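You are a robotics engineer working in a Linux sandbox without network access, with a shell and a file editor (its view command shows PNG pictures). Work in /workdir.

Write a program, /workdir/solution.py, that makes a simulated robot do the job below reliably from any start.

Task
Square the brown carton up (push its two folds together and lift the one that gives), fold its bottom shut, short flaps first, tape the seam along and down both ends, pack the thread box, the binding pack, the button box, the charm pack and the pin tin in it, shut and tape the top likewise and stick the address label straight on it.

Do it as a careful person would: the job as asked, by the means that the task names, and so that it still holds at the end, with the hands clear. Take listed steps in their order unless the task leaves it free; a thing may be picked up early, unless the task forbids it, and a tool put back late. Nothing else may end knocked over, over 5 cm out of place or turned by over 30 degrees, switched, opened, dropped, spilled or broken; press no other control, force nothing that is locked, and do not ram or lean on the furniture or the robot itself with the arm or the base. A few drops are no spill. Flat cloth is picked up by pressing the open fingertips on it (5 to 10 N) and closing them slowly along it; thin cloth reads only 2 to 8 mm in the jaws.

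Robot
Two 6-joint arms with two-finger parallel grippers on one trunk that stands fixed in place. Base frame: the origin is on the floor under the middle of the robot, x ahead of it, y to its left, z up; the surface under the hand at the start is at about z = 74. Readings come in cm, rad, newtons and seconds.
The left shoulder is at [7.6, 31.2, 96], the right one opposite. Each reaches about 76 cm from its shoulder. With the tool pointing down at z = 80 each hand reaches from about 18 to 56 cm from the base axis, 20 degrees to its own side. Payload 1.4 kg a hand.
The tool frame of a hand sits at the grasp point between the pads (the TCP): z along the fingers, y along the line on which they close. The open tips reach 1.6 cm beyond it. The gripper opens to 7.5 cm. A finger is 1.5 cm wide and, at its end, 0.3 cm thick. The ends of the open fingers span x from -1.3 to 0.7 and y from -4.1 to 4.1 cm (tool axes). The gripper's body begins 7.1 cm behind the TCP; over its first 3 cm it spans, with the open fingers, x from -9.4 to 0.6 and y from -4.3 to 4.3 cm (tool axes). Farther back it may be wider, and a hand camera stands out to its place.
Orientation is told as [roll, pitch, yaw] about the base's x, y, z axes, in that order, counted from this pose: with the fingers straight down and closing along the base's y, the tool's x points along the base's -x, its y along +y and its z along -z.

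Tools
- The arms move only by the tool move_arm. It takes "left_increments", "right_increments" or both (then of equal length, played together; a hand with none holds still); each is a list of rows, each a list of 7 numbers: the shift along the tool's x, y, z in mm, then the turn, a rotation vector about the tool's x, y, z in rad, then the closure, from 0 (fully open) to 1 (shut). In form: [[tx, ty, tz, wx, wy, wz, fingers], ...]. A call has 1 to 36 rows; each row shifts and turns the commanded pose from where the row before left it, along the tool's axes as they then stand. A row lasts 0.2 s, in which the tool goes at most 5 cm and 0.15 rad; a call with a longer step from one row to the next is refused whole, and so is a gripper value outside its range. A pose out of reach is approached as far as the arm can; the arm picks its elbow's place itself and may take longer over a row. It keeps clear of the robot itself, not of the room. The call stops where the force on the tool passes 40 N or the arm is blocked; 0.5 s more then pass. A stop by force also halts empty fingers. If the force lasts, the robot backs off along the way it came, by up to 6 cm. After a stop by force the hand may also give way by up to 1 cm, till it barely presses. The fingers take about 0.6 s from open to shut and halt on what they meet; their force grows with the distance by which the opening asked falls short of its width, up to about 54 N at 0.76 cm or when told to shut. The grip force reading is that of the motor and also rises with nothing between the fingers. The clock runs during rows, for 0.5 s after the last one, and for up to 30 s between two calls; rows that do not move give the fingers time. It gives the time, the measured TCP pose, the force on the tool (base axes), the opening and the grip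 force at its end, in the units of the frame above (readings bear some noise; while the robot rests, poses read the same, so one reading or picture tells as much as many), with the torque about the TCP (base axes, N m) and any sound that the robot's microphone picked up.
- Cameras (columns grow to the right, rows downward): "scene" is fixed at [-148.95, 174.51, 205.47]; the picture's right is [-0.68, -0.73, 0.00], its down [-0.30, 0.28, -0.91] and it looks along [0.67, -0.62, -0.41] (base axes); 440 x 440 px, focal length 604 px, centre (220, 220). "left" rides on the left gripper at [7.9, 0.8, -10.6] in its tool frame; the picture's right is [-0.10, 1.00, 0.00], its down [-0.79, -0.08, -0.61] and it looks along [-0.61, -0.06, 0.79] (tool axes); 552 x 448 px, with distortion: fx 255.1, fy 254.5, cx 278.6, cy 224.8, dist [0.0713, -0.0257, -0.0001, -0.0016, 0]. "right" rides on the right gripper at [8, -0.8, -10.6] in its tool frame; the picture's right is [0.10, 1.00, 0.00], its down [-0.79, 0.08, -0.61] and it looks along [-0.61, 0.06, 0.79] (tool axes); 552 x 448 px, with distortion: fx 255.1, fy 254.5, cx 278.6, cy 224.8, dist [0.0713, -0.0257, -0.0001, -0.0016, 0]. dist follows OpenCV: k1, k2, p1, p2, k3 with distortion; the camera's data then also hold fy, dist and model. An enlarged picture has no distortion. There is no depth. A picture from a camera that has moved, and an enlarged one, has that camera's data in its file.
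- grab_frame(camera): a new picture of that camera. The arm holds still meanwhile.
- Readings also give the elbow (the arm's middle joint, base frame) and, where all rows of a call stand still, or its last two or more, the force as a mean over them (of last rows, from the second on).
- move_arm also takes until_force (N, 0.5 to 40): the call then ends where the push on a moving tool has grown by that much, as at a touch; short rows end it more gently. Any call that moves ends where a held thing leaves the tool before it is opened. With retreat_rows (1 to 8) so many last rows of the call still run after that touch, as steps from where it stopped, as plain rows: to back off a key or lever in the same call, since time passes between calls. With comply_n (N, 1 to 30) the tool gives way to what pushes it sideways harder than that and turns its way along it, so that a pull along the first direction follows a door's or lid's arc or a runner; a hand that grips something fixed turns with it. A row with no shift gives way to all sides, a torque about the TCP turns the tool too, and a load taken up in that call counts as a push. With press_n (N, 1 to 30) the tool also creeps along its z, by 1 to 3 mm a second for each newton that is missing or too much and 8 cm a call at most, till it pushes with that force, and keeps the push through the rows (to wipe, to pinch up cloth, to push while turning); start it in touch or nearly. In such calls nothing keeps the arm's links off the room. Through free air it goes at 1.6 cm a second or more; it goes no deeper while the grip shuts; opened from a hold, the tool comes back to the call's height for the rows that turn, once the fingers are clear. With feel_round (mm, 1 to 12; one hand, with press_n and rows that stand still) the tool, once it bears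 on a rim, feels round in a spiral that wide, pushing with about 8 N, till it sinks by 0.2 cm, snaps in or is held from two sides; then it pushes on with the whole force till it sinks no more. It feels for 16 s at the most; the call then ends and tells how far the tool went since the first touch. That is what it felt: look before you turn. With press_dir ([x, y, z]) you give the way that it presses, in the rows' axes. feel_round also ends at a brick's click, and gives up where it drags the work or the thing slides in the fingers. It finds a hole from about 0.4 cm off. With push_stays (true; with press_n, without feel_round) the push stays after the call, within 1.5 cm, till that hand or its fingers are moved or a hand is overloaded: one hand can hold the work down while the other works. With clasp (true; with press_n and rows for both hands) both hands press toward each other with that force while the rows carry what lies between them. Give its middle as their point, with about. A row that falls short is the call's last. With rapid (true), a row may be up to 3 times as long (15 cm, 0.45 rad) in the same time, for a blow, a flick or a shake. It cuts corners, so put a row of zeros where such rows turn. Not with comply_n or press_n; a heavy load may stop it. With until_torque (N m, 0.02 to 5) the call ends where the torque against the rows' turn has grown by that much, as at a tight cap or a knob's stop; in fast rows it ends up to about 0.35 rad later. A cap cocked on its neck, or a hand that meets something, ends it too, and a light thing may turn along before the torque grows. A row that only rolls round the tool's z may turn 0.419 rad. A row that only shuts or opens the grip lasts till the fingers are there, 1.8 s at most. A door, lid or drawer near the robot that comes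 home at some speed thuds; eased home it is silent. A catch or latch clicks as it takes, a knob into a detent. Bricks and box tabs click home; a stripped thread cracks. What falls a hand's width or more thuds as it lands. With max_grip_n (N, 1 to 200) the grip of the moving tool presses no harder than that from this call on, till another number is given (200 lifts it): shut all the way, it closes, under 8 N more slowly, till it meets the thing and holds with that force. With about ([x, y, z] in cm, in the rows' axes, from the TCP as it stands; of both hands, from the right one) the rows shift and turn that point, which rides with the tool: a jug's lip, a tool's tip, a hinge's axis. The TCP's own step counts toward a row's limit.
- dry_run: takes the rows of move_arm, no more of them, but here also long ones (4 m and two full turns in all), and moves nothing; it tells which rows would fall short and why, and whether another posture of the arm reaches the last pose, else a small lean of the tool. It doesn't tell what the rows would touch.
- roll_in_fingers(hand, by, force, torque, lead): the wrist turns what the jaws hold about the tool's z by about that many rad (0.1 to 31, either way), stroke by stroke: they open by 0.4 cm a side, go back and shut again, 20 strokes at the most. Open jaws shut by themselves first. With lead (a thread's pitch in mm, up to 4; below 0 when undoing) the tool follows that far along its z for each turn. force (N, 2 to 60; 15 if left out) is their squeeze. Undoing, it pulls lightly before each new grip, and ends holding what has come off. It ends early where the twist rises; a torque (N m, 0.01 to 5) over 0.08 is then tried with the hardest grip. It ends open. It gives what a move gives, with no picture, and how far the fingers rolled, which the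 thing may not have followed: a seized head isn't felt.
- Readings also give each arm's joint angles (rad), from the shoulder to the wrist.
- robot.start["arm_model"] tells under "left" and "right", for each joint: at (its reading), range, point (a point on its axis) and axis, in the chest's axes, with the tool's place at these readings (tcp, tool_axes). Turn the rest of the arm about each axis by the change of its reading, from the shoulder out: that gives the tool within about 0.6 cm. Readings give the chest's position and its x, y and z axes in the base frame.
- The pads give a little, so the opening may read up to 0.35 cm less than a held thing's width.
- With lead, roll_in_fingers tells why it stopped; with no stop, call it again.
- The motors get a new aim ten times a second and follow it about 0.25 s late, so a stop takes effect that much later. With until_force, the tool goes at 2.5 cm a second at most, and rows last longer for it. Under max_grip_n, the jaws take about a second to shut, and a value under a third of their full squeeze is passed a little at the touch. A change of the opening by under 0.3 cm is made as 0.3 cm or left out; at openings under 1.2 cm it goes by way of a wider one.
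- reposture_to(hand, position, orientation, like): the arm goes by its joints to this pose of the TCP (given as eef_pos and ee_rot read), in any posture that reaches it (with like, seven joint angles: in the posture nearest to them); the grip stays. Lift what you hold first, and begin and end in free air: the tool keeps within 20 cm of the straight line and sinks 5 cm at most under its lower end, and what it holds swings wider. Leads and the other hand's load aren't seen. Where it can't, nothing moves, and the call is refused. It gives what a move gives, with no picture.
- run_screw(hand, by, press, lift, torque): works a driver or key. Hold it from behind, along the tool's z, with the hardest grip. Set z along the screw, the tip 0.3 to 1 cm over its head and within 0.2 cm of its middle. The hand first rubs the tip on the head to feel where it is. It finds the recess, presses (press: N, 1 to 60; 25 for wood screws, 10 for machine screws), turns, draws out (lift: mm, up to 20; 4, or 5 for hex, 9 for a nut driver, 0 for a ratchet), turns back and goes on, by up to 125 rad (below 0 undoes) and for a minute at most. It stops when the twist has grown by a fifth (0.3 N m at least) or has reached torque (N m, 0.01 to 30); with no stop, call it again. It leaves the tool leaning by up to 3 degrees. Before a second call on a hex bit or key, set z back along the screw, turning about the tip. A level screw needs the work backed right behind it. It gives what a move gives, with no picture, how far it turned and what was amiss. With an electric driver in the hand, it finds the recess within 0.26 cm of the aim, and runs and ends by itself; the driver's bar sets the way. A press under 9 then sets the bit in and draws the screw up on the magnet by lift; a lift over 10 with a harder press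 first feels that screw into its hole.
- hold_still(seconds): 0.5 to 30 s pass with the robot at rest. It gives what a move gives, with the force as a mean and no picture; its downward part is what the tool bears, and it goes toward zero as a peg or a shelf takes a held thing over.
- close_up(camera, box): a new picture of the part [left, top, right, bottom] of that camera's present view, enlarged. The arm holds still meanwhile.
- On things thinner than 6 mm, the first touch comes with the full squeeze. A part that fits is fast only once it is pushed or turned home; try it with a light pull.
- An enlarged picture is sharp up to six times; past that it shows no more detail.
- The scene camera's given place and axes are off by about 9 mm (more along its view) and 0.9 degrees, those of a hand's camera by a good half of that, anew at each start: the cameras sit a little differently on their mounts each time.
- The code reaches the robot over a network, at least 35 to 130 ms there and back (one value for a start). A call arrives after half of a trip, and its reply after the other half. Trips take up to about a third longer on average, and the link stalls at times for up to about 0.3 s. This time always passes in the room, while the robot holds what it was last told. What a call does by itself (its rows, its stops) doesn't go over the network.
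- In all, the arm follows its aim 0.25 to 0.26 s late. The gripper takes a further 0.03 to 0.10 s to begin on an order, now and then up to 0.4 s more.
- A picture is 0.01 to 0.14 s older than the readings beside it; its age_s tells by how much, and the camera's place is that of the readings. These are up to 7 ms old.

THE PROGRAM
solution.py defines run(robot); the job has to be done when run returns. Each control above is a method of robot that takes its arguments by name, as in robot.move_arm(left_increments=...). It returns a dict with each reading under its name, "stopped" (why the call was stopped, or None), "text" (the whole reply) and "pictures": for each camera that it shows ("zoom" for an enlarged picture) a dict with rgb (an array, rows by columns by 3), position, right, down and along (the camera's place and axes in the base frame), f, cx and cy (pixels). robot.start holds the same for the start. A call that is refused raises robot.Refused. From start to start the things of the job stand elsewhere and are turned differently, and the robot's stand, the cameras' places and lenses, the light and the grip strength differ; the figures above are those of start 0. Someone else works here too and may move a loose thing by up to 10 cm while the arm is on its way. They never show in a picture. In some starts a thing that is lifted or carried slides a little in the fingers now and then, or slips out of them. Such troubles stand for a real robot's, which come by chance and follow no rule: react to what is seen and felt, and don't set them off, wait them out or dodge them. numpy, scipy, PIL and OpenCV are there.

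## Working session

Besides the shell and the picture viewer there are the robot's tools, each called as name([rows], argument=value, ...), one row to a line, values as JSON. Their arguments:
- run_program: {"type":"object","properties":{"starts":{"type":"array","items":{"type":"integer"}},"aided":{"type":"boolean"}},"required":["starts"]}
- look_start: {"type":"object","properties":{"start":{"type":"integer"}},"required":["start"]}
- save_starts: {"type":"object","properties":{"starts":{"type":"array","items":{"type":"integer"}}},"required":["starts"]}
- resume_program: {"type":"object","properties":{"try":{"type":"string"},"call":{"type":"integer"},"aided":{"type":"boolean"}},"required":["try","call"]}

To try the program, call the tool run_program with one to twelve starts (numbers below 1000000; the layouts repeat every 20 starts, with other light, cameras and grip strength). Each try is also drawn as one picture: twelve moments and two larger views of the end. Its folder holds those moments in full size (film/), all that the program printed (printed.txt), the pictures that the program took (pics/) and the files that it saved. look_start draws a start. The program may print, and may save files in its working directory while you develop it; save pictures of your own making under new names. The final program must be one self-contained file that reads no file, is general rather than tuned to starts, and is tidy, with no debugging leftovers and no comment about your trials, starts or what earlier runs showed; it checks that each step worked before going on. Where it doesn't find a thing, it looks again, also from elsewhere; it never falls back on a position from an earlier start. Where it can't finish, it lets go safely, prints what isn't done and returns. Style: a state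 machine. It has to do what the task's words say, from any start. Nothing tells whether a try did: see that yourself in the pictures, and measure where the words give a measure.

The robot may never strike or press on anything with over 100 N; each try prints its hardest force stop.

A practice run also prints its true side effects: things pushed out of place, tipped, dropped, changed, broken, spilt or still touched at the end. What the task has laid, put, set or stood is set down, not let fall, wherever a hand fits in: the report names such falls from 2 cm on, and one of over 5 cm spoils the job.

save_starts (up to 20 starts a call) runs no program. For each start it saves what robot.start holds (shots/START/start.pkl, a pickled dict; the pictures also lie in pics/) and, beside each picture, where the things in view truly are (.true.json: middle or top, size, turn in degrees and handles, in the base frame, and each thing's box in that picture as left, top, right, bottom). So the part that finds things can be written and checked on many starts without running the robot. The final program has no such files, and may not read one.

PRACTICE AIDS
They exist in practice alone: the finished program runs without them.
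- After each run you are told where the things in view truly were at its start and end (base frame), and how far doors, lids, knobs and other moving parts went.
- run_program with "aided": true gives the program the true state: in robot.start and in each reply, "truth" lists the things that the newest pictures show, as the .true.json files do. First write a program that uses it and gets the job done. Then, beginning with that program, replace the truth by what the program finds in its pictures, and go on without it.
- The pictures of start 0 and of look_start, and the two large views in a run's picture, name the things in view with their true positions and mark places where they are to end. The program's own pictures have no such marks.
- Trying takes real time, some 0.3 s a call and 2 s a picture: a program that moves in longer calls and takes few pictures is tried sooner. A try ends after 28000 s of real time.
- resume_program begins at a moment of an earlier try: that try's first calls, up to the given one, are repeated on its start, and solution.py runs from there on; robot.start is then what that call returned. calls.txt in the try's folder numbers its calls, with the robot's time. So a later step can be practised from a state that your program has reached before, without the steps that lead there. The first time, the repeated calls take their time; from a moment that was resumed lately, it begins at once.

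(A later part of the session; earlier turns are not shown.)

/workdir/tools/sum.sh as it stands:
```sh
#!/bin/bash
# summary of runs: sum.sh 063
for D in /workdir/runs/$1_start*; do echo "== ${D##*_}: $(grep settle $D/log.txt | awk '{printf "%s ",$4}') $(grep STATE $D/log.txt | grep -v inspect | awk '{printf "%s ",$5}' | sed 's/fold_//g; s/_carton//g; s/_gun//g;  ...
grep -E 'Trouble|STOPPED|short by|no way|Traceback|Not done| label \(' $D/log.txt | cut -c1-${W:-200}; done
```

run_program(starts=[11,13,14,26,21,22,24,25,27,29], aided=true)

```text
start 11: the program ran to its end; ended at 1242 s after 606 calls; force stops 0; side effects: none; picture: runs/069_start11/film.png
truly, at the start (base frame, cm): brown carton middle [39.5, -8.5, 74.2], turned -90.0 degrees; thread box middle [56.0, 25.0, 76.1], turned -90.0 degrees; brown carton inside top [35.0, -8.5, 82.3], turned -90.0 degrees; binding pack middle [47.0, 25.0, 75.6], turned -90.0 degrees; button box middle [38.0, 26.0, 75.9], turned -90.0 degrees; charm pack middle [53.0, 14.3, 75.8], turned -90.0 degrees; pin tin middle [41.0, 14.5, 75.7], turned -90.0 degrees; address label middle [59.9, -31.0, 81.5], turned -90.0 degrees; order board middle [47.0, 20.5, 74.3], turned -90.0 degrees; brown carton left bottom flap middle [30.8, -5.0, 74.8], turned to 0.0 degrees (shut 90.0, open 0.0); brown carton front bottom flap middle [30.4, -8.5, 74.2], turned to 0.0 degrees (shut 90.0, open 0.0); brown carton left wall middle [39.5, -5.0, 74.8], turned to 2.0 degrees (shut 90.0, open 0.0); brown carton back bottom flap middle [30.4, -24.5, 75.1], turned to 0.0 degrees (shut 90.0, open 0.0); brown carton back wall middle [39.5, -24.5, 75.1], turned to 178.0 degrees (shut 90.0, open 0.0); brown carton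 left top flap middle [48.2, -5.0, 74.8], turned to 0.0 degrees (shut 90.0, open 0.0); brown carton front top flap middle [48.6, -8.5, 74.2], turned to 0.0 degrees (shut 90.0, open 0.0)
truly, at the end (base frame, cm): brown carton middle [43.2, 3.5, 79.2], turned -11.0 degrees; address label middle [40.8, -8.4, 84.5], turned -102.0 degrees; red tape gun middle [45.1, -47.0, 76.9], turned 0.0 degrees; order board middle [47.0, 20.5, 74.3], turned -90.0 degrees; brown carton back wall middle [40.0, -12.6, 79.2], turned to 90.5 degrees (shut 90.0, open 0.0); label feeder middle [62.5, -31.0, 77.7], turned -90.0 degrees; brown carton back top flap middle [40.8, -8.6, 84.3], turned to 90.3 degrees (shut 90.0, open 0.0)
truly, parts that move: brown carton left bottom flap turns from 90 (shut) to 0 (open) degrees: 0 at the start, 0 to 151.8 on the way, 89.7 at the end; brown carton front bottom flap turns from 90 (shut) to 0 (open) degrees: 0 at the start, -2.6 to 90.3 on the way, 90 at the end; brown carton left wall turns from 90 (shut) to 0 (open) degrees: 2 at the start, 2 to 96.6 on the way, 89.5 at the end; brown carton back bottom flap turns from 90 (shut) to 0 (open) degrees: 0 at the start, -2.5 to 90.4 on the way, 90 at the end; brown carton back wall turns from 90 (shut) to 0 (open) degrees: 178 at the start, 45 to 178 on the way, 90.5 at the end; brown carton left top flap turns from 90 (shut) to 0 (open) degrees: 0 at the start, 0 to 137.9 on the way, 90 at the end; brown carton front top flap turns from 90 (shut) to 0 (open) degrees: 0 at the start, -2.1 to 90.3 on the way, 90.1 at the end; brown carton back top flap turns from 90 (shut) to 0 (open) degrees: 0 at the start, -0.3 to 90.3 on the way, 90.3 at the end

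start 13: the program ran to its end; ended at 1249 s after 618 calls; force stops 0; side effects: none; picture: runs/069_start13/film.png
truly, at the start (base frame, cm): brown carton middle [39.5, -8.5, 74.2], turned -90.0 degrees; thread box middle [56.0, 25.0, 76.1], turned -90.0 degrees; brown carton inside top [35.0, -8.5, 82.3], turned -90.0 degrees; binding pack middle [47.0, 25.0, 75.6], turned -90.0 degrees; button box middle [38.0, 26.0, 75.9], turned -90.0 degrees; charm pack middle [53.0, 14.3, 75.8], turned -90.0 degrees; pin tin middle [41.0, 14.5, 75.7], turned -90.0 degrees; address label middle [59.9, -31.0, 81.5], turned -90.0 degrees; red tape gun middle [44.9, -47.0, 76.9], turned 0.0 degrees; brown carton right bottom flap middle [30.8, -28.0, 74.5], turned to -0.0 degrees (shut 90.0, open 0.0); brown carton back bottom flap middle [30.4, -24.5, 75.1], turned to 0.0 degrees (shut 90.0, open 0.0); brown carton right wall middle [39.5, -28.0, 74.5], turned to 2.0 degrees (shut 90.0, open 0.0); brown carton back wall middle [39.5, -24.5, 75.1], turned to 178.0 degrees (shut 90.0, open 0.0); brown carton right top flap middle [48.2, -28.0, 74.5], turned to -0.0 degrees (shut 90.0, open 0.0); brown carton back top flap middle [48.6, -24.5, 75.1], turned to 0.0 degrees (shut 90.0, open 0.0); order board middle [47.0, 20.5, 74.3], turned -90.0 degrees
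truly, at the end (base frame, cm): brown carton middle [44.2, 3.5, 79.2], turned -12.0 degrees; address label middle [41.5, -8.5, 84.5], turned -102.0 degrees; red tape gun middle [45.0, -47.0, 76.9], turned 0.0 degrees; order board middle [47.0, 20.5, 74.3], turned -90.0 degrees; brown carton back wall middle [40.8, -12.5, 79.2], turned to 90.4 degrees (shut 90.0, open 0.0); label feeder middle [62.5, -31.0, 77.7], turned -90.0 degrees; brown carton back top flap middle [41.6, -8.5, 84.3], turned to 90.3 degrees (shut 90.0, open 0.0)
truly, parts that move: brown carton right bottom flap turns from 90 (shut) to 0 (open) degrees: -0 at the start, -0 to 149 on the way, 89.7 at the end; brown carton back bottom flap turns from 90 (shut) to 0 (open) degrees: 0 at the start, -2.8 to 90.3 on the way, 90 at the end; brown carton right wall turns from 90 (shut) to 0 (open) degrees: 2 at the start, 2 to 135 on the way, 89.6 at the end; brown carton back wall turns from 90 (shut) to 0 (open) degrees: 178 at the start, 45 to 178 on the way, 90.4 at the end; brown carton right top flap turns from 90 (shut) to 0 (open) degrees: -0 at the start, -0 to 143.5 on the way, 90 at the end; brown carton back top flap turns from 90 (shut) to 0 (open) degrees: 0 at the start, 0 to 90.3 on the way, 90.3 at the end; brown carton front bottom flap turns from 90 (shut) to 0 (open) degrees: 0 at the start, -1.8 to 90.3 on the way, 90 at the end; brown carton left wall turns from 90 (shut) to 0 (open) degrees: 2 at the start, 2 to 96.4 on the way, 89.6 at the end

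start 14: the program ran to its end; ended at 1300 s after 633 calls; force stops 0; side effects: none; picture: runs/069_start14/film.png
truly, at the start (base frame, cm): thread box middle [56.0, 25.0, 76.1], turned -90.0 degrees; brown carton inside top [35.0, -8.5, 82.3], turned -90.0 degrees; binding pack middle [47.0, 25.0, 75.6], turned -90.0 degrees; button box middle [38.0, 26.0, 75.9], turned -90.0 degrees; charm pack middle [53.0, 14.3, 75.8], turned -90.0 degrees; pin tin middle [41.0, 14.5, 75.7], turned -90.0 degrees; address label middle [59.9, -31.0, 81.5], turned -90.0 degrees; brown carton front bottom flap middle [30.4, -8.5, 74.2], turned to 0.0 degrees (shut 90.0, open 0.0); brown carton left bottom flap middle [30.8, -5.0, 74.8], turned to 0.0 degrees (shut 90.0, open 0.0); brown carton left wall middle [39.5, -5.0, 74.8], turned to 2.0 degrees (shut 90.0, open 0.0); brown carton back bottom flap middle [30.4, -24.5, 75.1], turned to 0.0 degrees (shut 90.0, open 0.0); brown carton back wall middle [39.5, -24.5, 75.1], turned to 178.0 degrees (shut 90.0, open 0.0); brown carton right bottom flap middle [30.8, -28.0, 74.5], turned to -0.0 degrees (shut 90.0, open 0.0); brown carton left top flap middle [48.2, -5.0, 74.8], turned to 0.0 degrees (shut 90.0, open 0.0); brown carton right wall middle [39.5, -28.0, 74.5], turned to 2.0 degrees (shut 90.0, open 0.0); brown carton front top flap middle [48.6, -8.5, 74.2], turned to 0.0 degrees (shut 90.0, open 0.0)
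truly, at the end (base frame, cm): brown carton middle [43.9, 3.6, 79.2], turned -11.0 degrees; address label middle [41.6, -8.2, 84.5], turned -100.0 degrees; red tape gun middle [44.6, -46.8, 76.9], turned 0.0 degrees; order board middle [47.0, 20.5, 74.3], turned -90.0 degrees; brown carton back wall middle [41.0, -12.5, 79.2], turned to 90.5 degrees (shut 90.0, open 0.0); label feeder middle [62.5, -31.0, 77.7], turned -90.0 degrees; brown carton back top flap middle [41.8, -8.5, 84.3], turned to 90.2 degrees (shut 90.0, open 0.0)
truly, parts that move: brown carton front bottom flap turns from 90 (shut) to 0 (open) degrees: 0 at the start, -1.5 to 90.3 on the way, 90 at the end; brown carton left bottom flap turns from 90 (shut) to 0 (open) degrees: 0 at the start, 0 to 152.3 on the way, 89.7 at the end; brown carton left wall turns from 90 (shut) to 0 (open) degrees: 2 at the start, 2 to 97.5 on the way, 89.5 at the end; brown carton back bottom flap turns from 90 (shut) to 0 (open) degrees: 0 at the start, -2.3 to 90.3 on the way, 90 at the end; brown carton back wall turns from 90 (shut) to 0 (open) degrees: 178 at the start, 45 to 178 on the way, 90.5 at the end; brown carton right bottom flap turns from 90 (shut) to 0 (open) degrees: -0 at the start, -0 to 151.2 on the way, 89.7 at the end; brown carton left top flap turns from 90 (shut) to 0 (open) degrees: 0 at the start, 0 to 137.9 on the way, 89.9 at the end; brown carton right wall turns from 90 (shut) to 0 (open) degrees: 2 at the start, 2 to 135 on the way, 89.5 at the end
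Trouble in park_gun: an arm was stopped: stopped in row 6 (right hand): the held thing left the tool; the commanded pose is now the measured one.

start 26: the program ran to its end; ended at 1248 s after 649 calls; force stops 0; side effects: none; picture: runs/069_start26/film.png
truly, at the start (base frame, cm): brown carton middle [40.9, -4.7, 74.2], turned -93.0 degrees; thread box middle [56.0, 25.0, 76.1], turned -90.0 degrees; brown carton inside top [36.4, -4.5, 82.3], turned -93.0 degrees; binding pack middle [47.0, 25.0, 75.6], turned -90.0 degrees; button box middle [38.0, 26.0, 75.9], turned -90.0 degrees; charm pack middle [53.0, 14.3, 75.8], turned -90.0 degrees; pin tin middle [41.0, 14.5, 75.7], turned -90.0 degrees; address label middle [59.5, -32.8, 81.5], turned -83.0 degrees; brown carton front bottom flap middle [31.8, -4.2, 74.2], turned to 0.0 degrees (shut 90.0, open 0.0); brown carton left bottom flap middle [32.4, -0.7, 74.8], turned to 0.0 degrees (shut 90.0, open 0.0); brown carton left wall middle [41.1, -1.2, 74.8], turned to 2.0 degrees (shut 90.0, open 0.0); brown carton back bottom flap middle [30.9, -20.2, 75.1], turned to 0.0 degrees (shut 90.0, open 0.0); order board middle [47.0, 20.5, 74.3], turned -90.0 degrees; brown carton back wall middle [40.0, -20.7, 75.1], turned to 178.0 degrees (shut 90.0, open 0.0); brown carton left top flap middle [49.8, -1.6, 74.8], turned to 0.0 degrees (shut 90.0, open 0.0); brown carton front top flap middle [50.0, -5.2, 74.2], turned to 0.0 degrees (shut 90.0, open 0.0)
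truly, at the end (base frame, cm): brown carton middle [48.2, -1.8, 79.3], turned -31.0 degrees; button box middle [51.6, -11.8, 76.8], turned -23.0 degrees; charm pack middle [46.7, -5.6, 77.8], turned -20.0 degrees; pin tin middle [47.5, -16.0, 75.9], turned -33.0 degrees; address label middle [59.5, -32.8, 81.5], turned -83.0 degrees; red tape gun middle [45.2, -47.1, 76.9], turned 0.0 degrees; brown carton back top flap middle [40.3, -16.2, 88.4], turned to 0.3 degrees (shut 90.0, open 0.0); brown carton back wall middle [40.3, -16.2, 79.2], turned to 92.4 degrees (shut 90.0, open 0.0); order board middle [47.0, 20.5, 74.3], turned -90.0 degrees; label feeder middle [62.0, -32.5, 77.7], turned -83.0 degrees; brown carton right top flap middle [50.8, -13.1, 84.9], turned to 76.8 degrees (shut 90.0, open 0.0); brown carton back bottom flap middle [42.4, -12.7, 74.2], turned to 89.9 degrees (shut 90.0, open 0.0); brown carton right wall middle [54.3, -15.0, 79.3], turned to 87.6 degrees (shut 90.0, open 0.0)
truly, parts that move: brown carton front bottom flap turns from 90 (shut) to 0 (open) degrees: 0 at the start, -1.5 to 90.3 on the way, 89.9 at the end; brown carton left bottom flap turns from 90 (shut) to 0 (open) degrees: 0 at the start, 0 to 152.3 on the way, 89.7 at the end; brown carton left wall turns from 90 (shut) to 0 (open) degrees: 2 at the start, 2 to 94.9 on the way, 87.6 at the end; brown carton back bottom flap turns from 90 (shut) to 0 (open) degrees: 0 at the start, -3.2 to 90.3 on the way, 89.9 at the end; brown carton back wall turns from 90 (shut) to 0 (open) degrees: 178 at the start, 45 to 178 on the way, 92.4 at the end; brown carton left top flap turns from 90 (shut) to 0 (open) degrees: 0 at the start, 0 to 138 on the way, 83.7 at the end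; brown carton front top flap turns from 90 (shut) to 0 (open) degrees: 0 at the start, -2.1 to 3.1 on the way, -1 at the end; brown carton back top flap turns from 90 (shut) to 0 (open) degrees: 0 at the start, 0 to 2.7 on the way, 0.3 at the end
Trouble in pack: a finger landed on the button box.
Not done: shut and tape its top; stick the label on.

start 21: the program ran to its end; ended at 1280 s after 631 calls; force stops 0; side effects: none; picture: runs/069_start21/film.png
truly, at the start (base frame, cm): brown carton middle [37.0, -10.2, 74.2], turned -81.0 degrees; thread box middle [56.9, 26.5, 76.1], turned -91.0 degrees; brown carton inside top [32.6, -10.9, 82.3], turned -81.0 degrees; binding pack middle [47.9, 26.6, 75.6], turned -91.0 degrees; button box middle [38.9, 27.8, 75.9], turned -91.0 degrees; charm pack middle [53.7, 15.8, 75.8], turned -91.0 degrees; pin tin middle [41.7, 16.2, 75.7], turned -91.0 degrees; address label middle [62.3, -30.7, 81.5], turned -81.0 degrees; brown carton left bottom flap middle [27.9, -8.0, 74.8], turned to 0.0 degrees (shut 90.0, open 0.0); brown carton left wall middle [36.5, -6.8, 74.8], turned to 2.0 degrees (shut 90.0, open 0.0); brown carton front bottom flap middle [28.0, -11.6, 74.2], turned to 0.0 degrees (shut 90.0, open 0.0); brown carton left top flap middle [45.1, -5.5, 74.8], turned to 0.0 degrees (shut 90.0, open 0.0); brown carton front top flap middle [46.1, -8.9, 74.2], turned to 0.0 degrees (shut 90.0, open 0.0); brown carton back bottom flap middle [30.4, -27.4, 75.1], turned to 0.0 degrees (shut 90.0, open 0.0); brown carton back wall middle [39.4, -26.0, 75.1], turned to 178.0 degrees (shut 90.0, open 0.0); brown carton right bottom flap middle [31.3, -30.8, 74.5], turned to -0.0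 degrees (shut 90.0, open 0.0)
truly, at the end (base frame, cm): brown carton middle [44.9, 3.5, 79.2], turned -14.0 degrees; address label middle [42.1, -7.8, 84.5], turned -104.0 degrees; red tape gun middle [44.0, -46.5, 76.9], turned -1.0 degrees; order board middle [47.8, 22.1, 74.3], turned -91.0 degrees; brown carton back wall middle [41.1, -12.4, 79.2], turned to 90.5 degrees (shut 90.0, open 0.0); brown carton back top flap middle [42.0, -8.5, 84.3], turned to 90.2 degrees (shut 90.0, open 0.0); label feeder middle [64.9, -30.3, 77.7], turned -81.0 degrees
truly, parts that move: brown carton left bottom flap turns from 90 (shut) to 0 (open) degrees: 0 at the start, 0 to 151.9 on the way, 89.7 at the end; brown carton left wall turns from 90 (shut) to 0 (open) degrees: 2 at the start, 2 to 94.2 on the way, 89.5 at the end; brown carton front bottom flap turns from 90 (shut) to 0 (open) degrees: 0 at the start, -3 to 90.3 on the way, 90 at the end; brown carton left top flap turns from 90 (shut) to 0 (open) degrees: 0 at the start, 0 to 137.9 on the way, 89.9 at the end; brown carton front top flap turns from 90 (shut) to 0 (open) degrees: 0 at the start, -2.1 to 90.3 on the way, 90.1 at the end; brown carton back bottom flap turns from 90 (shut) to 0 (open) degrees: 0 at the start, -2.6 to 90.3 on the way, 90 at the end; brown carton back wall turns from 90 (shut) to 0 (open) degrees: 178 at the start, 45 to 178 on the way, 90.5 at the end; brown carton right bottom flap turns from 90 (shut) to 0 (open) degrees: -0 at the start, -0 to 150 on the way, 89.7 at the end

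start 22: the program ran to its end; ended at 1435 s after 682 calls; force stops 0; side effects: none; picture: runs/069_start22/film.png
truly, at the start (base frame, cm): brown carton middle [41.9, -9.5, 74.2], turned -107.0 degrees; thread box middle [56.3, 24.6, 76.1], turned -89.0 degrees; brown carton inside top [37.6, -8.2, 82.3], turned -107.0 degrees; binding pack middle [47.3, 24.5, 75.6], turned -89.0 degrees; button box middle [38.3, 25.4, 75.9], turned -89.0 degrees; charm pack middle [53.4, 13.9, 75.8], turned -89.0 degrees; pin tin middle [41.4, 14.0, 75.7], turned -89.0 degrees; address label middle [62.1, -31.2, 81.5], turned -104.0 degrees; brown carton back wall middle [37.2, -24.8, 75.1], turned to 178.0 degrees (shut 90.0, open 0.0); brown carton back bottom flap middle [28.5, -22.1, 75.1], turned to 0.0 degrees (shut 90.0, open 0.0); brown carton front bottom flap middle [33.2, -6.8, 74.2], turned to 0.0 degrees (shut 90.0, open 0.0); brown carton left wall middle [42.9, -6.2, 74.8], turned to 2.0 degrees (shut 90.0, open 0.0); brown carton left bottom flap middle [34.6, -3.6, 74.8], turned to 0.0 degrees (shut 90.0, open 0.0); brown carton back top flap middle [45.9, -27.5, 75.1], turned to 0.0 degrees (shut 90.0, open 0.0); brown carton front top flap middle [50.6, -12.2, 74.2], turned to 0.0 degrees (shut 90.0, open 0.0); brown carton left top flap middle [51.3, -8.8, 74.8], turned to 0.0 degrees (shut 90.0, open 0.0)
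truly, at the end (base frame, cm): brown carton middle [42.5, 4.5, 79.2], turned -12.0 degrees; address label middle [40.2, -7.4, 84.5], turned -102.0 degrees; red tape gun middle [45.2, -47.5, 76.9], turned 0.0 degrees; order board middle [47.4, 20.0, 74.3], turned -89.0 degrees; brown carton back wall middle [39.6, -11.6, 79.2], turned to 91.9 degrees (shut 90.0, open 0.0); label feeder middle [64.6, -31.8, 77.7], turned -104.0 degrees; brown carton back top flap middle [40.4, -7.7, 84.3], turned to 90.3 degrees (shut 90.0, open 0.0)
truly, parts that move: brown carton back wall turns from 90 (shut) to 0 (open) degrees: 178 at the start, 45 to 178 on the way, 91.9 at the end; brown carton back bottom flap turns from 90 (shut) to 0 (open) degrees: 0 at the start, -2.7 to 90.4 on the way, 90 at the end; brown carton front bottom flap turns from 90 (shut) to 0 (open) degrees: 0 at the start, -2.6 to 90.4 on the way, 90 at the end; brown carton left wall turns from 90 (shut) to 0 (open) degrees: 2 at the start, 2 to 135 on the way, 88.1 at the end; brown carton left bottom flap turns from 90 (shut) to 0 (open) degrees: 0 at the start, 0 to 152.2 on the way, 89.7 at the end; brown carton back top flap turns from 90 (shut) to 0 (open) degrees: 0 at the start, 0 to 90.4 on the way, 90.3 at the end; brown carton front top flap turns from 90 (shut) to 0 (open) degrees: 0 at the start, -2.2 to 90.4 on the way, 90.1 at the end; brown carton left top flap turns from 90 (shut) to 0 (open) degrees: 0 at the start, 0 to 152.9 on the way, 91.8 at the end
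Trouble in pack: the hand missed the charm pack.

start 24: the program ran to its end; ended at 1359 s after 669 calls; force stops 0; side effects: none; picture: runs/069_start24/film.png
truly, at the start (base frame, cm): brown carton middle [37.5, -6.1, 74.2], turned -102.0 degrees; thread box middle [56.0, 25.0, 76.1], turned -90.0 degrees; brown carton inside top [33.2, -5.2, 82.3], turned -102.0 degrees; binding pack middle [47.0, 25.0, 75.6], turned -90.0 degrees; button box middle [38.0, 26.0, 75.9], turned -90.0 degrees; charm pack middle [53.0, 14.3, 75.8], turned -90.0 degrees; pin tin middle [41.0, 14.5, 75.7], turned -90.0 degrees; address label middle [58.2, -29.9, 81.5], turned -86.0 degrees; brown carton front bottom flap middle [28.6, -4.3, 74.2], turned to 0.0 degrees (shut 90.0, open 0.0); brown carton left bottom flap middle [29.7, -0.9, 74.8], turned to 0.0 degrees (shut 90.0, open 0.0); brown carton left wall middle [38.2, -2.7, 74.8], turned to 2.0 degrees (shut 90.0, open 0.0); brown carton back wall middle [34.3, -21.8, 75.1], turned to 178.0 degrees (shut 90.0, open 0.0); brown carton back bottom flap middle [25.3, -19.9, 75.1], turned to 0.0 degrees (shut 90.0, open 0.0); brown carton left top flap middle [46.8, -4.5, 74.8], turned to 0.0 degrees (shut 90.0, open 0.0); brown carton front top flap middle [46.5, -8.0, 74.2], turned to 0.0 degrees (shut 90.0, open 0.0); brown carton back top flap middle [43.2, -23.7, 75.1], turned to 0.0 degrees (shut 90.0, open 0.0)
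truly, at the end (base frame, cm): brown carton middle [43.7, 3.3, 79.2], turned -13.0 degrees; address label middle [40.8, -8.6, 84.5], turned -103.0 degrees; red tape gun middle [44.0, -46.9, 76.9], turned 8.0 degrees; order board middle [46.9, 20.5, 74.3], turned -90.0 degrees; brown carton back wall middle [40.1, -12.7, 79.2], turned to 90.4 degrees (shut 90.0, open 0.0); label feeder middle [60.8, -29.7, 77.7], turned -87.0 degrees; brown carton back top flap middle [41.1, -8.7, 84.3], turned to 90.3 degrees (shut 90.0, open 0.0)
truly, parts that move: brown carton front bottom flap turns from 90 (shut) to 0 (open) degrees: 0 at the start, -2.1 to 90.3 on the way, 90 at the end; brown carton left bottom flap turns from 90 (shut) to 0 (open) degrees: 0 at the start, 0 to 153 on the way, 89.7 at the end; brown carton left wall turns from 90 (shut) to 0 (open) degrees: 2 at the start, 2 to 135 on the way, 89.6 at the end; brown carton back wall turns from 90 (shut) to 0 (open) degrees: 178 at the start, 45 to 178 on the way, 90.4 at the end; brown carton back bottom flap turns from 90 (shut) to 0 (open) degrees: 0 at the start, -3.3 to 90.4 on the way, 90 at the end; brown carton left top flap turns from 90 (shut) to 0 (open) degrees: 0 at the start, 0 to 138 on the way, 90 at the end; brown carton front top flap turns from 90 (shut) to 0 (open) degrees: 0 at the start, -2.1 to 90.3 on the way, 90.1 at the end; brown carton back top flap turns from 90 (shut) to 0 (open) degrees: 0 at the start, 0 to 90.3 on the way, 90.3 at the end
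Trouble in pack: the hand missed the pin tin.

start 25: the program ran to its end; ended at 1290 s after 632 calls; force stops 0; side effects: none; picture: runs/069_start25/film.png
truly, at the start (base frame, cm): brown carton middle [43.6, -6.7, 74.2], turned -124.0 degrees; thread box middle [56.0, 25.0, 76.1], turned -90.0 degrees; brown carton inside top [39.9, -4.2, 82.3], turned -124.0 degrees; binding pack middle [47.0, 25.0, 75.6], turned -90.0 degrees; button box middle [38.0, 26.0, 75.9], turned -90.0 degrees; charm pack middle [53.0, 14.3, 75.8], turned -90.0 degrees; pin tin middle [41.0, 14.5, 75.7], turned -90.0 degrees; address label middle [57.5, -28.7, 81.5], turned -94.0 degrees; order board middle [47.0, 20.5, 74.3], turned -90.0 degrees; red tape gun middle [44.2, -48.9, 76.9], turned 0.0 degrees; brown carton left bottom flap middle [38.4, 1.1, 74.8], turned to 0.0 degrees (shut 90.0, open 0.0); brown carton front bottom flap middle [36.1, -1.6, 74.2], turned to 0.0 degrees (shut 90.0, open 0.0); brown carton right top flap middle [39.8, -27.8, 74.5], turned to -0.0 degrees (shut 90.0, open 0.0); brown carton right wall middle [32.6, -22.8, 74.5], turned to 2.0 degrees (shut 90.0, open 0.0); brown carton back top flap middle [42.1, -25.1, 75.1], turned to 0.0 degrees (shut 90.0, open 0.0); brown carton left wall middle [45.6, -3.8, 74.8], turned to 2.0 degrees (shut 90.0, open 0.0)
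truly, at the end (base frame, cm): brown carton middle [43.9, 3.5, 79.2], turned -13.0 degrees; address label middle [41.3, -8.4, 84.5], turned -103.0 degrees; red tape gun middle [44.3, -49.3, 76.9], turned 0.0 degrees; order board middle [47.0, 20.5, 74.3], turned -90.0 degrees; label feeder middle [60.1, -28.8, 77.7], turned -94.0 degrees; brown carton back wall middle [40.8, -12.6, 79.2], turned to 91.8 degrees (shut 90.0, open 0.0); brown carton back top flap middle [41.7, -8.6, 84.3], turned to 90.2 degrees (shut 90.0, open 0.0)
truly, parts that move: brown carton left bottom flap turns from 90 (shut) to 0 (open) degrees: 0 at the start, 0 to 152.4 on the way, 89.7 at the end; brown carton front bottom flap turns from 90 (shut) to 0 (open) degrees: 0 at the start, -2.5 to 90.4 on the way, 90 at the end; brown carton right top flap turns from 90 (shut) to 0 (open) degrees: -0 at the start, -0 to 143.5 on the way, 90 at the end; brown carton right wall turns from 90 (shut) to 0 (open) degrees: 2 at the start, 2 to 90.8 on the way, 88.2 at the end; brown carton back top flap turns from 90 (shut) to 0 (open) degrees: 0 at the start, -0.7 to 90.4 on the way, 90.2 at the end; brown carton left wall turns from 90 (shut) to 0 (open) degrees: 2 at the start, 2 to 135 on the way, 88.2 at the end; brown carton back wall turns from 90 (shut) to 0 (open) degrees: 178 at the start, 45 to 178 on the way, 91.8 at the end; brown carton right bottom flap turns from 90 (shut) to 0 (open) degrees: -0 at the start, -0 to 153.5 on the way, 89.7 at the end

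start 27: the program ran to its end; ended at 1353 s after 684 calls; force stops 0; side effects: none; picture: runs/069_start27/film.png
truly, at the start (base frame, cm): brown carton middle [37.8, -8.9, 74.2], turned -95.0 degrees; thread box middle [54.3, 25.2, 76.1], turned -80.0 degrees; brown carton inside top [33.4, -8.6, 82.3], turned -95.0 degrees; binding pack middle [45.4, 23.7, 75.6], turned -80.0 degrees; button box middle [36.4, 23.2, 75.9], turned -80.0 degrees; charm pack middle [53.1, 14.2, 75.8], turned -80.0 degrees; pin tin middle [41.3, 12.4, 75.7], turned -80.0 degrees; address label middle [59.5, -30.1, 81.5], turned -82.0 degrees; brown carton back bottom flap middle [27.4, -24.1, 75.1], turned to 0.0 degrees (shut 90.0, open 0.0); brown carton front bottom flap middle [28.7, -8.2, 74.2], turned to 0.0 degrees (shut 90.0, open 0.0); brown carton back wall middle [36.5, -24.8, 75.1], turned to 178.0 degrees (shut 90.0, open 0.0); brown carton left bottom flap middle [29.4, -4.7, 74.8], turned to 0.0 degrees (shut 90.0, open 0.0); brown carton right bottom flap middle [27.5, -27.6, 74.5], turned to -0.0 degrees (shut 90.0, open 0.0); brown carton left wall middle [38.1, -5.4, 74.8], turned to 2.0 degrees (shut 90.0, open 0.0); brown carton right wall middle [36.3, -28.4, 74.5], turned to 2.0 degrees (shut 90.0, open 0.0); brown carton back top flap middle [45.6, -25.6, 75.1], turned to 0.0 degrees (shut 90.0, open 0.0)
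truly, at the end (base frame, cm): brown carton middle [44.3, 4.2, 79.2], turned -11.0 degrees; address label middle [42.1, -7.4, 84.5], turned -100.0 degrees; red tape gun middle [45.6, -47.9, 76.9], turned -4.0 degrees; order board middle [46.2, 19.3, 74.3], turned -80.0 degrees; label feeder middle [62.0, -29.8, 77.7], turned -82.0 degrees; brown carton back wall middle [41.5, -11.9, 79.2], turned to 90.7 degrees (shut 90.0, open 0.0); brown carton back top flap middle [42.2, -7.9, 84.3], turned to 90.2 degrees (shut 90.0, open 0.0)
truly, parts that move: brown carton back bottom flap turns from 90 (shut) to 0 (open) degrees: 0 at the start, -3 to 90.4 on the way, 90 at the end; brown carton front bottom flap turns from 90 (shut) to 0 (open) degrees: 0 at the start, -1.5 to 90.4 on the way, 90 at the end; brown carton back wall turns from 90 (shut) to 0 (open) degrees: 178 at the start, 45 to 178 on the way, 90.7 at the end; brown carton left bottom flap turns from 90 (shut) to 0 (open) degrees: 0 at the start, 0 to 152.8 on the way, 89.7 at the end; brown carton right bottom flap turns from 90 (shut) to 0 (open) degrees: -0 at the start, -0 to 157.1 on the way, 89.7 at the end; brown carton left wall turns from 90 (shut) to 0 (open) degrees: 2 at the start, 2 to 97 on the way, 89.3 at the end; brown carton right wall turns from 90 (shut) to 0 (open) degrees: 2 at the start, 2 to 135 on the way, 89.3 at the end; brown carton back top flap turns from 90 (shut) to 0 (open) degrees: 0 at the start, 0 to 90.3 on the way, 90.2 at the end

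start 29: the program ran to its end; ended at 1316 s after 643 calls; force stops 0; side effects: none; picture: runs/069_start29/film.png
truly, at the start (base frame, cm): brown carton middle [36.2, -6.3, 74.2], turned -60.0 degrees; thread box middle [56.9, 27.2, 76.1], turned -90.0 degrees; brown carton inside top [32.4, -8.6, 82.3], turned -60.0 degrees; binding pack middle [47.9, 27.3, 75.6], turned -90.0 degrees; button box middle [38.9, 28.3, 75.9], turned -90.0 degrees; charm pack middle [53.9, 16.6, 75.8], turned -90.0 degrees; pin tin middle [41.9, 16.8, 75.7], turned -90.0 degrees; address label middle [61.9, -31.2, 81.5], turned -86.0 degrees; brown carton left bottom flap middle [26.9, -7.7, 74.8], turned to 0.0 degrees (shut 90.0, open 0.0); brown carton front bottom flap middle [28.3, -10.9, 74.2], turned to 0.0 degrees (shut 90.0, open 0.0); brown carton left wall middle [34.4, -3.3, 74.8], turned to 2.0 degrees (shut 90.0, open 0.0); brown carton left top flap middle [42.0, 1.2, 74.8], turned to 0.0 degrees (shut 90.0, open 0.0); brown carton front top flap middle [44.1, -1.7, 74.2], turned to 0.0 degrees (shut 90.0, open 0.0); brown carton back bottom flap middle [36.4, -24.7, 75.1], turned to 0.0 degrees (shut 90.0, open 0.0); brown carton back wall middle [44.3, -20.1, 75.1], turned to 178.0 degrees (shut 90.0, open 0.0); brown carton back top flap middle [52.2, -15.5, 75.1], turned to 0.0 degrees (shut 90.0, open 0.0)
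truly, at the end (base frame, cm): brown carton middle [44.8, 4.1, 79.2], turned -14.0 degrees; address label middle [41.9, -7.7, 84.5], turned -104.0 degrees; red tape gun middle [42.3, -47.9, 76.9], turned 0.0 degrees; order board middle [47.9, 22.8, 74.3], turned -90.0 degrees; brown carton back wall middle [41.1, -11.8, 79.2], turned to 90.6 degrees (shut 90.0, open 0.0); label feeder middle [64.5, -31.1, 77.7], turned -86.0 degrees; brown carton back top flap middle [42.0, -7.9, 84.3], turned to 90.2 degrees (shut 90.0, open 0.0)
truly, parts that move: brown carton left bottom flap turns from 90 (shut) to 0 (open) degrees: 0 at the start, 0 to 151.9 on the way, 89.7 at the end; brown carton front bottom flap turns from 90 (shut) to 0 (open) degrees: 0 at the start, -1.5 to 90.3 on the way, 90 at the end; brown carton left wall turns from 90 (shut) to 0 (open) degrees: 2 at the start, 2 to 135 on the way, 89.4 at the end; brown carton left top flap turns from 90 (shut) to 0 (open) degrees: 0 at the start, 0 to 137.9 on the way, 89.9 at the end; brown carton front top flap turns from 90 (shut) to 0 (open) degrees: 0 at the start, -2.2 to 90.3 on the way, 90.1 at the end; brown carton back bottom flap turns from 90 (shut) to 0 (open) degrees: 0 at the start, -2.8 to 90.3 on the way, 90 at the end; brown carton back wall turns from 90 (shut) to 0 (open) degrees: 178 at the start, 45 to 178 on the way, 90.6 at the end; brown carton back top flap turns from 90 (shut) to 0 (open) degrees: 0 at the start, -0.4 to 90.3 on the way, 90.2 at the end
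```

```bash
cd /workdir; tools/sum.sh 069 | sed 's/pack look_in/P/g; s/check_/c/g'; grep -h 'whole\|  tape ' runs/069_start*/log.txt | cut -c1-100 | paste - - | head -30
```

```text
== start11: ooooo-oooooo-ooooo  square stand short long tape ctape turn_over stand P P P P P move short long tape ctape align label clabel return return rest 
27    find address label (60.68 -30.56 180.4) 552 0.88 0.86 0.86  err (0.15 0.1 0 0.36)
546    find address label (60.64 -30.55 180.3) 66 0.88 0.82 0.82  err (0.12 0.11 0 0.3)
579    label (-0.04 -0.13 -0.05) -0.70 (84.4 84.5)
585    find address label (41.38 -8.03 168) 129 0.88 0.93 0.93  err (-0.05 0.04 0.05 -0.02)
== start13: ooooo-oooooooooooo  square stand short move long tape ctape turn_over stand P P P P P move short long tape ctape align label clabel return return rest 
27    find address label (59.4 -31.16 180) 415 0.89 0.93 0.93  err (0.02 0.03 0 -0.01)
560    find address label (59.44 -31.12 179.9) 66 0.90 0.89 0.89  err (0.05 0.08 0 -0.1)
593    label (-0.17 -0.36 -0.05) 0.33 (84.4 84.5)
599    find address label (41 -8.57 -12.05) 129 0.86 0.94 0.94  err (0.02 0.12 0.05 -0.05)
== start14: ooooo-oooooooooooo  recover square stand short move long tape park tape ctape turn_over stand P P P P P move short long tape ctape align label clabel return return rest 
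27    find address label (60.29 -30.95 180.2) 473 0.92 0.86 0.86  err (0.06 0 0 0.18)
34    STOPPED stopped in row 6 (right hand): the held thing left the tool; the commanded pose is now the measured one | right joints allow a turn about the tool's z of: [2.618, -1.571] / stopped in ro
34 PRINT Trouble in park_gun: an arm was stopped: stopped in row 6 (right hand): the held thing left the tool; the commanded pose is now the measured one.
576    find address label (60.32 -30.91 0.06) 66 0.90 0.90 0.90  err (0.08 0.04 0 0.06)
610    label (-0.25 0.02 -0.05) 0.60 (84.5 84.5)
616    find address label (41.91 -8.17 169.5) 132 0.93 0.95 0.95  err (-0.03 -0.02 0.05 -0.46)
== start21: o-ooo-oooooo--ooo-  align square stand short move long tape ctape turn_over stand P P P P P move short long tape ctape align label clabel return return rest 
27    find address label (61.48 -30.54 9.47) 409 0.90 0.83 0.83  err (0.07 0.04 0 0.47)
575    find address label (61.52 -30.5 9.33) 66 0.91 0.89 0.89  err (0.11 0.08 0 0.33)
608    label (-0.08 0.39 -0.05) -0.21 (84.5 84.5)
614    find address label (41.18 -7.63 166.3) 129 0.90 0.94 0.94  err (-0.03 0.05 0.05 0.28)
== start22: oxoooooooooooooooo  align square stand short move long tape ctape turn_over stand stand stand P P P pack recover P P move short long tape ctape align label clabel return return rest 
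27    find address label (62.7 -31.62 -13.48) 545 0.90 0.99 0.99  err (-0.02 -0.02 0 0.52)
389 PRINT Trouble in pack: the hand missed the charm pack.
627    find address label (62.64 -31.66 -13.93) 66 0.92 0.90 0.90  err (-0.08 -0.06 0 0.07)
659    label (-0.13 -0.08 -0.05) 0.20 (84.4 84.5)
665    find address label (40.82 -7.82 167.5) 132 0.90 0.95 0.95  err (-0 -0.01 0.05 -0.52)
== start24: ooooooooooooooooo-  align square stand short move long tape ctape turn_over stand P P P P pack recover P move short long move tape ctape align label clabel return return rest 
27    find address label (58.24 -29.65 3.63) 536 0.93 0.93 0.93  err (0.03 0.04 0 -0.37)
375 PRINT Trouble in pack: the hand missed the pin tin.
613    find address label (58.25 -29.66 3.54) 66 0.91 0.90 0.90  err (0.04 0.03 0 -0.46)
646    label (-0.24 -0.14 -0.05) -0.08 (84.4 84.5)
652    find address label (40.75 -8.44 -12.79) 132 0.93 0.95 0.95  err (-0.06 -0.06 0.05 0.21)
== start25: oooooooooooooooooo  align square stand short move long tape ctape turn_over stand P P P P P move short long tape ctape align label clabel return return rest 
27    find address label (57.61 -28.49 -3.68) 519 0.91 0.99 0.99  err (0.1 0.06 0 0.32)
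572    find address label (57.61 -28.5 176.2) 66 0.90 0.90 0.90  err (0.09 0.04 0 0.25)
605    label (-0.23 -0.09 -0.05) -0.24 (84.4 84.5)
611    find address label (41.32 -8.26 -12.54) 132 0.92 0.95 0.95  err (0.01 -0.01 0.05 0.46)
== start26: oooooooooooooooooo  align square stand short move long tape ctape turn_over stand P P pack recover P P P move short short move short move short short move short move move short 
27    find address label (58.68 -33.09 6.76) 507 0.93 0.99 0.99  err (-0.01 0.01 0 -0.24)
335 PRINT Trouble in pack: a finger landed on the button box.
649 PRINT Not done: shut and tape its top; stick the label on.
== start27: ooooo-oooooooooooo  align square stand short move long tape ctape turn_over stand P P P P P move short short move long move tape ctape align label clabel return return rest 
27    find address label (58.55 -30.38 7.87) 536 0.93 0.89 0.89  err (-0.09 -0.09 0 -0.13)
627    find address label (58.57 -30.37 7.72) 66 0.91 0.90 0.90  err (-0.07 -0.08 0 -0.28)
661    label (-0.21 0.27 -0.05) 0.65 (84.5 84.5)
667    find address label (41.27 -7.65 -10.56) 132 0.93 0.95 0.95  err (0.03 -0.07 0.05 -0.56)
== start29: ooooooooooooooooox  align align square stand short long tape ctape turn_over stand P P P P P move short long tape ctape align label clabel return return rest 
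27    find address label (61.13 -31.19 184.2) 463 0.89 0.77 0.77  err (0.11 0.07 0 0.24)
588    find address label (61.12 -31.21 184.2) 66 0.92 0.89 0.89  err (0.09 0.05 0 0.17)
620    label (-0.19 -0.13 -0.05) -0.45 (84.5 84.5)
626    find address label (40.96 -7.84 166.1) 130 0.89 0.93 0.93  err (-0.07 -0.08 0.05 0.1)
206 whole True	221    tape 26 23 20 17 15 13 15 20 24 28 30 35 39 14 12 36 32 28
504 whole True	518    tape 29 24 22 20 17 14 16 20 24 28 31 35 40 42 45 12 16 14
228 whole True	241    tape 25 22 19 17 13 10 12 19 24 27 32 37 40 44 16 27 23 21
518 whole True	531    tape 20 15 13 10 8 12 18 23 27 33 37 41 44 47 8 14 16 15
240 whole True	254    tape 66 59 59 59 59 58 60 59 59 59 58 59 58 57 57 57 54 53
534 whole True	547    tape 63 60 61 60 60 60 59 59 59 59 58 56 56 55 54 43 43 42
243 whole True	257    tape 44 43 43 40 39 37 34 33 31 30 30 34 38 18 18 54 51 47
535 whole True	548    tape 46 42 41 39 37 34 33 30 27 28 33 38 43 45 48 40 40 38
243 whole True	258    tape 31 30 28 24 22 20 19 26 29 32 36 40 43 46 11 56 54 52
586 whole True	599    tape 31 28 27 24 23 19 21 26 30 33 38 41 45 47 50 44 42 41
245 whole True	258    tape 64 61 59 61 59 59 61 60 60 60 60 59 58 58 58 61 56 53
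575 whole True	589    tape 62 61 58 60 59 60 60 62 61 59 59 58 57 58 57 43 47 44
243 whole True	258    tape 35 33 31 27 24 20 17 15 19 25 27 32 37 9 7 31 30 29
534 whole True	548    tape 37 33 31 29 27 25 22 19 16 21 26 30 36 40 6 19 12 14
240 whole True	254    tape 37 34 33 30 27 25 28 32 35 38 40 43 46 7 6 56 53 52
246 whole True	259    tape 65 59 59 59 58 58 59 59 60 60 59 58 57 58 58 59 57 54
587 whole True	600    tape 60 59 60 59 59 58 59 59 60 59 58 58 57 55 56 46 44 43
255 whole True	269    tape 28 25 23 20 22 25 29 34 36 38 40 43 46 11 10 58 53 51
548 whole True	562    tape 29 27 25 24 20 23 26 30 33 36 39 42 45 47 50 45 44 43
```

```bash
cd /workdir && awk '$1>=335 && $1<=470' runs/069_start26/log.txt | cut -c1-260 | grep -v ' down \|STATE.*inspect' | head -60; for k in 3 5 7 9 11 13 16 20 26; do [ -f /tmp/fault_$k.txt ] && { echo "== $k"; grep -v 'fault at' /tmp/fault_$k.txt | tail -4 | cut -c1-200; }; done
```

```text
335 PRINT Trouble in pack: a finger landed on the button box.
335 STATE 2 3 recover 1
343 carton stands (41.86 -7.4 151.7) sh -2 fl (-0 1 1 2) un (90 90 90 90) q 0.88 | err (0.06 0.16 -0.54) sh 0 (-0 2 0 1) res 0.08
347 carton stands (41.91 -7.52 151.9) sh -2 fl (-0 1 2 1) un (90 90 90 90) q 0.88 | err (0.11 0.03 -0.35) sh 0 (-0 2 1 -0) res 0.08
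347 STATE 2 3 pack 2
350    find button box (43.01 23.82 96.42) 69 0.76 -0.07 -0.38 NONE err None true (43.7 24.1 75.9) -85.00 tilt 0
354    find button box (42.89 23.8 95.3) 69 0.82 0.15 -0.09 NONE err None true (43.7 24.1 75.9) -85.00 tilt 0
358    find button box (42.9 23.78 95.21) 69 0.81 0.13 -0.13 NONE err None true (43.7 24.1 75.9) -85.00 tilt 0
362    find button box (42.92 23.8 95.1) 69 0.81 0.11 -0.14 NONE err None true (43.7 24.1 75.9) -85.00 tilt 0
367 button box 4.07
373 STATE 2 3 look_in 1
376    inside button box 28.75
376    inside thread(2.1 3.5 -3.1 3.8 4) binding(-1.4 -4.4 -3.7 -12.2 3) button(-7.6 -2.9 -1.8 6.8 24) moved (-0.09 -0.06 0)
376 STATE 2 2 pack 1
384 charm pack 5.54
390 STATE 2 2 look_in 1
393    inside charm pack 12.00
393    inside thread(2.1 3.5 -3.1 3.8 4) binding(-1.4 -4.4 -3.7 -12.2 3) button(-7.6 -2.9 -1.8 7.8 24) charm(-0.4 -3.4 -1.5 -2.2 3) moved (-0.09 -0.06 0)
393 STATE 2 1 pack 1
401 pin tin 5.28
407 STATE 2 1 look_in 1
410    inside pin tin 37.12
410    inside thread(2.2 3.5 -3.1 3.8 4) binding(-1 -5.6 -3.7 0.8 3) button(-7.7 -1.4 -2.5 7.8 90) charm(-0.4 -4.4 -1.5 10.8 3) pin(-6.3 4.3 -3.4 -2.2 0) moved (0.32 -0.5 0)
414 carton stands (42.32 -7.95 151.8) sh -2 fl (-0 2 -0 1) un (90 90 90 90) q 0.88 | err (0.09 0.06 -0.41) sh 0 (-0 3 -1 -0) res 0.08
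414 STATE 3 0 move_carton 1
414 shift left 3 (44.11 0.26 90.37) (0.51 -0.26 -0.82)
428 carton stands (43.66 -8.95 148.5) sh -2 fl (0 1 -0 2) un (90 90 90 90) q 0.89 | err (0.1 0.07 -0.3) sh 0 (0 2 -1 0) res 0.07
428 STATE 3 0 fold_short 1
450 carton stands (43.58 -9.5 147.3) sh -2 fl (82 77 1 1) un (90 90 90 90) q 0.88 | err (0.1 0.02 -0.52) sh 0 (-1 1 0 0) res 0.07
450 STATE 3 0 fold_short 2
== 3
dry ok, t=1972
== 5
dry ok, t=1673
== 7
dry ok, t=1824
== 9
Trouble in free_hands: no free way for the right hand.
Trouble in return_gun: no free way for the right hand.
Not done: stick the label on; put the gun back.
dry ok, t=1659
== 11
Trouble in recover: no free way for the left hand.
Trouble in rest: no free way for the left hand.
Not done: pack it; shut and tape its top; stick the label on.
dry ok, t=972
== 13
dry ok, t=1572
== 16
dry ok, t=1345
== 20
dry ok, t=1380
== 26
dry ok, t=1292
```

```bash
cd /workdir && awk '$1>=285 && $1<=335' runs/069_start26/log.txt | cut -c1-230 | grep -v 'STATE.*inspect'; echo; awk '$1>=258 && $1<=310' runs/069_start22/log.txt | cut -c1-230 | head -20; echo;  awk '$1>=375 && $1<=412' runs/069_start22/log.txt | cut -c1-230; echo; awk '$1>=364 && $1<=400' runs/069_start24/log.txt | cut -c1-230
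```

```text
288 carton stands (42.88 -7.07 149.9) sh -2 fl (-0 3 0 -1) un (90 90 90 90) q 0.88 | err (0.11 0.05 -0.65) sh 0 (-0 3 -1 -0) res 0.07
288 STATE 2 5 pack 1
291    find thread box (55.61 24.7 89.04) 76 0.86 0.88 -0.09  err (0.43 0 0.05 -0.96) true (56 25 76.1) -90.00 tilt 0
291 NONE err None true (47 25 75.6) -90.00 tilt 0
291 NONE err None true (38 26 75.9) -90.00 tilt 0
296 thread box 4.86
300 down (0.06 -0.1 0.1) 4.86
305 STATE 2 5 look_in 1
308    inside thread box 13.88
308    inside thread(2.3 3.4 -3.1 4.5 4) moved (-0.11 -0.05 0)
308 STATE 2 4 pack 1
311 NONE err None true (47 25 75.6) -90.00 tilt 0
311    find button box (37.35 25.66 89.99) 30 0.84 0.57 0.56 NONE err None true (38 26 75.9) -90.00 tilt 0
316 binding pack 4.36
320 down (-0.73 0.54 -1.67) 4.33
325 STATE 2 4 look_in 1
328    inside binding pack 8.88
328    inside thread(2.1 3.5 -3.1 3.8 4) binding(-1.4 -4.3 -3.7 -12.2 3) moved (-1.08 -0.47 0)
328 STATE 2 3 pack 1
335 PRINT Trouble in pack: a finger landed on the button box.
335 STATE 2 3 recover 1

258 carton stands (44.6 -8.79 152.1) sh 3 fl (90 90 90 90) un (0 0 0 0) q 0.88 | err (0.12 0.06 -0.63) sh 0 (-1 -4 -0 -0) res 0.06
258    tape 31 30 28 24 22 20 19 26 29 32 36 40 43 46 11 56 54 52
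258 STATE 2 5 inspect 1
262 carton stands (44.6 -8.8 152.1) sh 3 fl (90 90 90 90) un (0 0 0 0) q 0.88 | err (0.13 0.05 -0.64) sh 0 (-1 -4 -0 -0) res 0.06
262 STATE 2 5 turn_over 1
271 STATE 2 5 inspect 2
277 carton lying (32.37 -8.24 91.18) sh -2 fl (-0 0 0 0) un (90 90 90 90) q 0.87 | err (-0.05 0.06 -0.28) sh 0 (-0 0 0 -1) res 0.10
277 STATE 2 5 stand 1
284 flap 0.00
288 STATE 2 5 inspect 3
293 carton stands (33.09 -12.1 167.8) sh -4 fl (-1 27 0 107) un (90 90 90 90) q 0.37 | err (-3.39 -0.01 72.45) sh -1 (-1 27 0 106) res 0.09
293 carton stands (31.75 -13 94.9) sh -0 fl (90 90 90 90) un (0 0 0 0) q 0.51 | err (-4.73 -0.9 -180.5) sh -3 (-0 0 -0 -0) res 0.09
293 carton lying (36.4 -12.13 95.03) sh -3 fl (0 0 0 0) un (90 90 90 90) q 0.80 | err (-0.08 -0.04 -0.35) sh -0 (0 0 0 -1) res 0.09
293 carton stands (31.76 -13.08 95.21) sh -0 fl (98 2 0 -1) un (90 90 90 90) q 0.48 | err (-4.72 -0.98 -0.17) sh 2 (98 2 0 -2) res 0.09
293 STATE 2 5 stand 2
299 flap 0.00
303 STATE 2 5 inspect 4
308 carton stands (39.06 -15.31 170.5) sh -12 fl (107 32 -7 -3) un (90 90 90 90) q 0.58 | err (-2.21 0.09 72.61) sh -10 (107 32 -7 -4) res 0.08
308 carton stands (36.73 -16.44 97.71) sh -2 fl (90 90 90 90) un (0 0 0 0) q 0.58 | err (-4.54 -1.04 -180.2) sh -4 (-2 0 -0 -0) res 0.08
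308 carton lying (41.2 -15.37 97.85) sh -3 fl (0 0 -0 0) un (90 90 90 90) q 0.88 | err (-0.08 0.04 -0.03) sh -0 (0 0 -0 -1) res 0.08

376 down (-0.12 0.12 -0.13) 4.07
378 STATE 2 3 look_in 1
381    inside button box 27.38
381    inside thread(1.3 3.7 -3.2 4.2 3) binding(1.7 -3.6 -3.7 -5.8 3) button(-7.5 -3.5 -3.3 -1.8 0) moved (-0.11 -0.06 0)
381 STATE 2 2 pack 1
384    find charm pack (54.23 13.4 88.45) 68 0.82 0.56 -0.08  err (0.21 -0.1 0 -2.55) true (53.4 13.9 75.8) -89.00 tilt 0
389 charm pack 0.00
389 PRINT Trouble in pack: the hand missed the charm pack.
389 STATE 2 2 recover 1
398 carton stands (43.32 -7.42 150) sh -2 fl (-0 2 1 -1) un (90 90 90 90) q 0.90 | err (0.1 0.07 -0.8) sh 0 (-0 2 0 0) res 0.08
398 STATE 2 2 inspect 1
402 carton stands (43.34 -7.44 150.1) sh -2 fl (-0 2 0 -1) un (90 90 90 90) q 0.90 | err (0.12 0.04 -0.73) sh 0 (-0 2 -1 0) res 0.08
402 STATE 2 2 pack 2
410 charm pack 5.54

364 STATE 2 2 look_in 1
367    inside charm pack 18.00
367    inside thread(1.9 3.9 -3.1 5.4 3) binding(1.6 -3.9 -3.7 -5.6 3) button(-7.7 -3.8 -3.3 -1.6 0) charm(-1.3 -3.7 -1.7 1.4 3) moved (-0.21 -0.3 0)
367 STATE 2 1 pack 1
372    find pin tin (41.74 14.62 13.68) 60 0.88 0.86 0.85  err (-1.37 -0.5 0.05 0) true (43.1 14.9 75.7) -92.00 tilt 0
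375 pin tin 0.00
375 PRINT Trouble in pack: the hand missed the pin tin.
375 STATE 2 1 recover 1
384 carton stands (42.46 -7.34 149.3) sh -2 fl (0 1 2 -1) un (90 90 90 90) q 0.89 | err (-0.05 0.17 -0.26) sh 0 (0 1 1 1) res 0.07
384 STATE 2 1 inspect 1
388 carton stands (42.57 -7.49 149.2) sh -2 fl (0 2 0 -1) un (90 90 90 90) q 0.90 | err (0.06 0 -0.43) sh 1 (0 2 -1 0) res 0.08
388 STATE 2 1 pack 2
396 pin tin 5.26
400 down (-0.35 0.49 -0.64) 5.26
```

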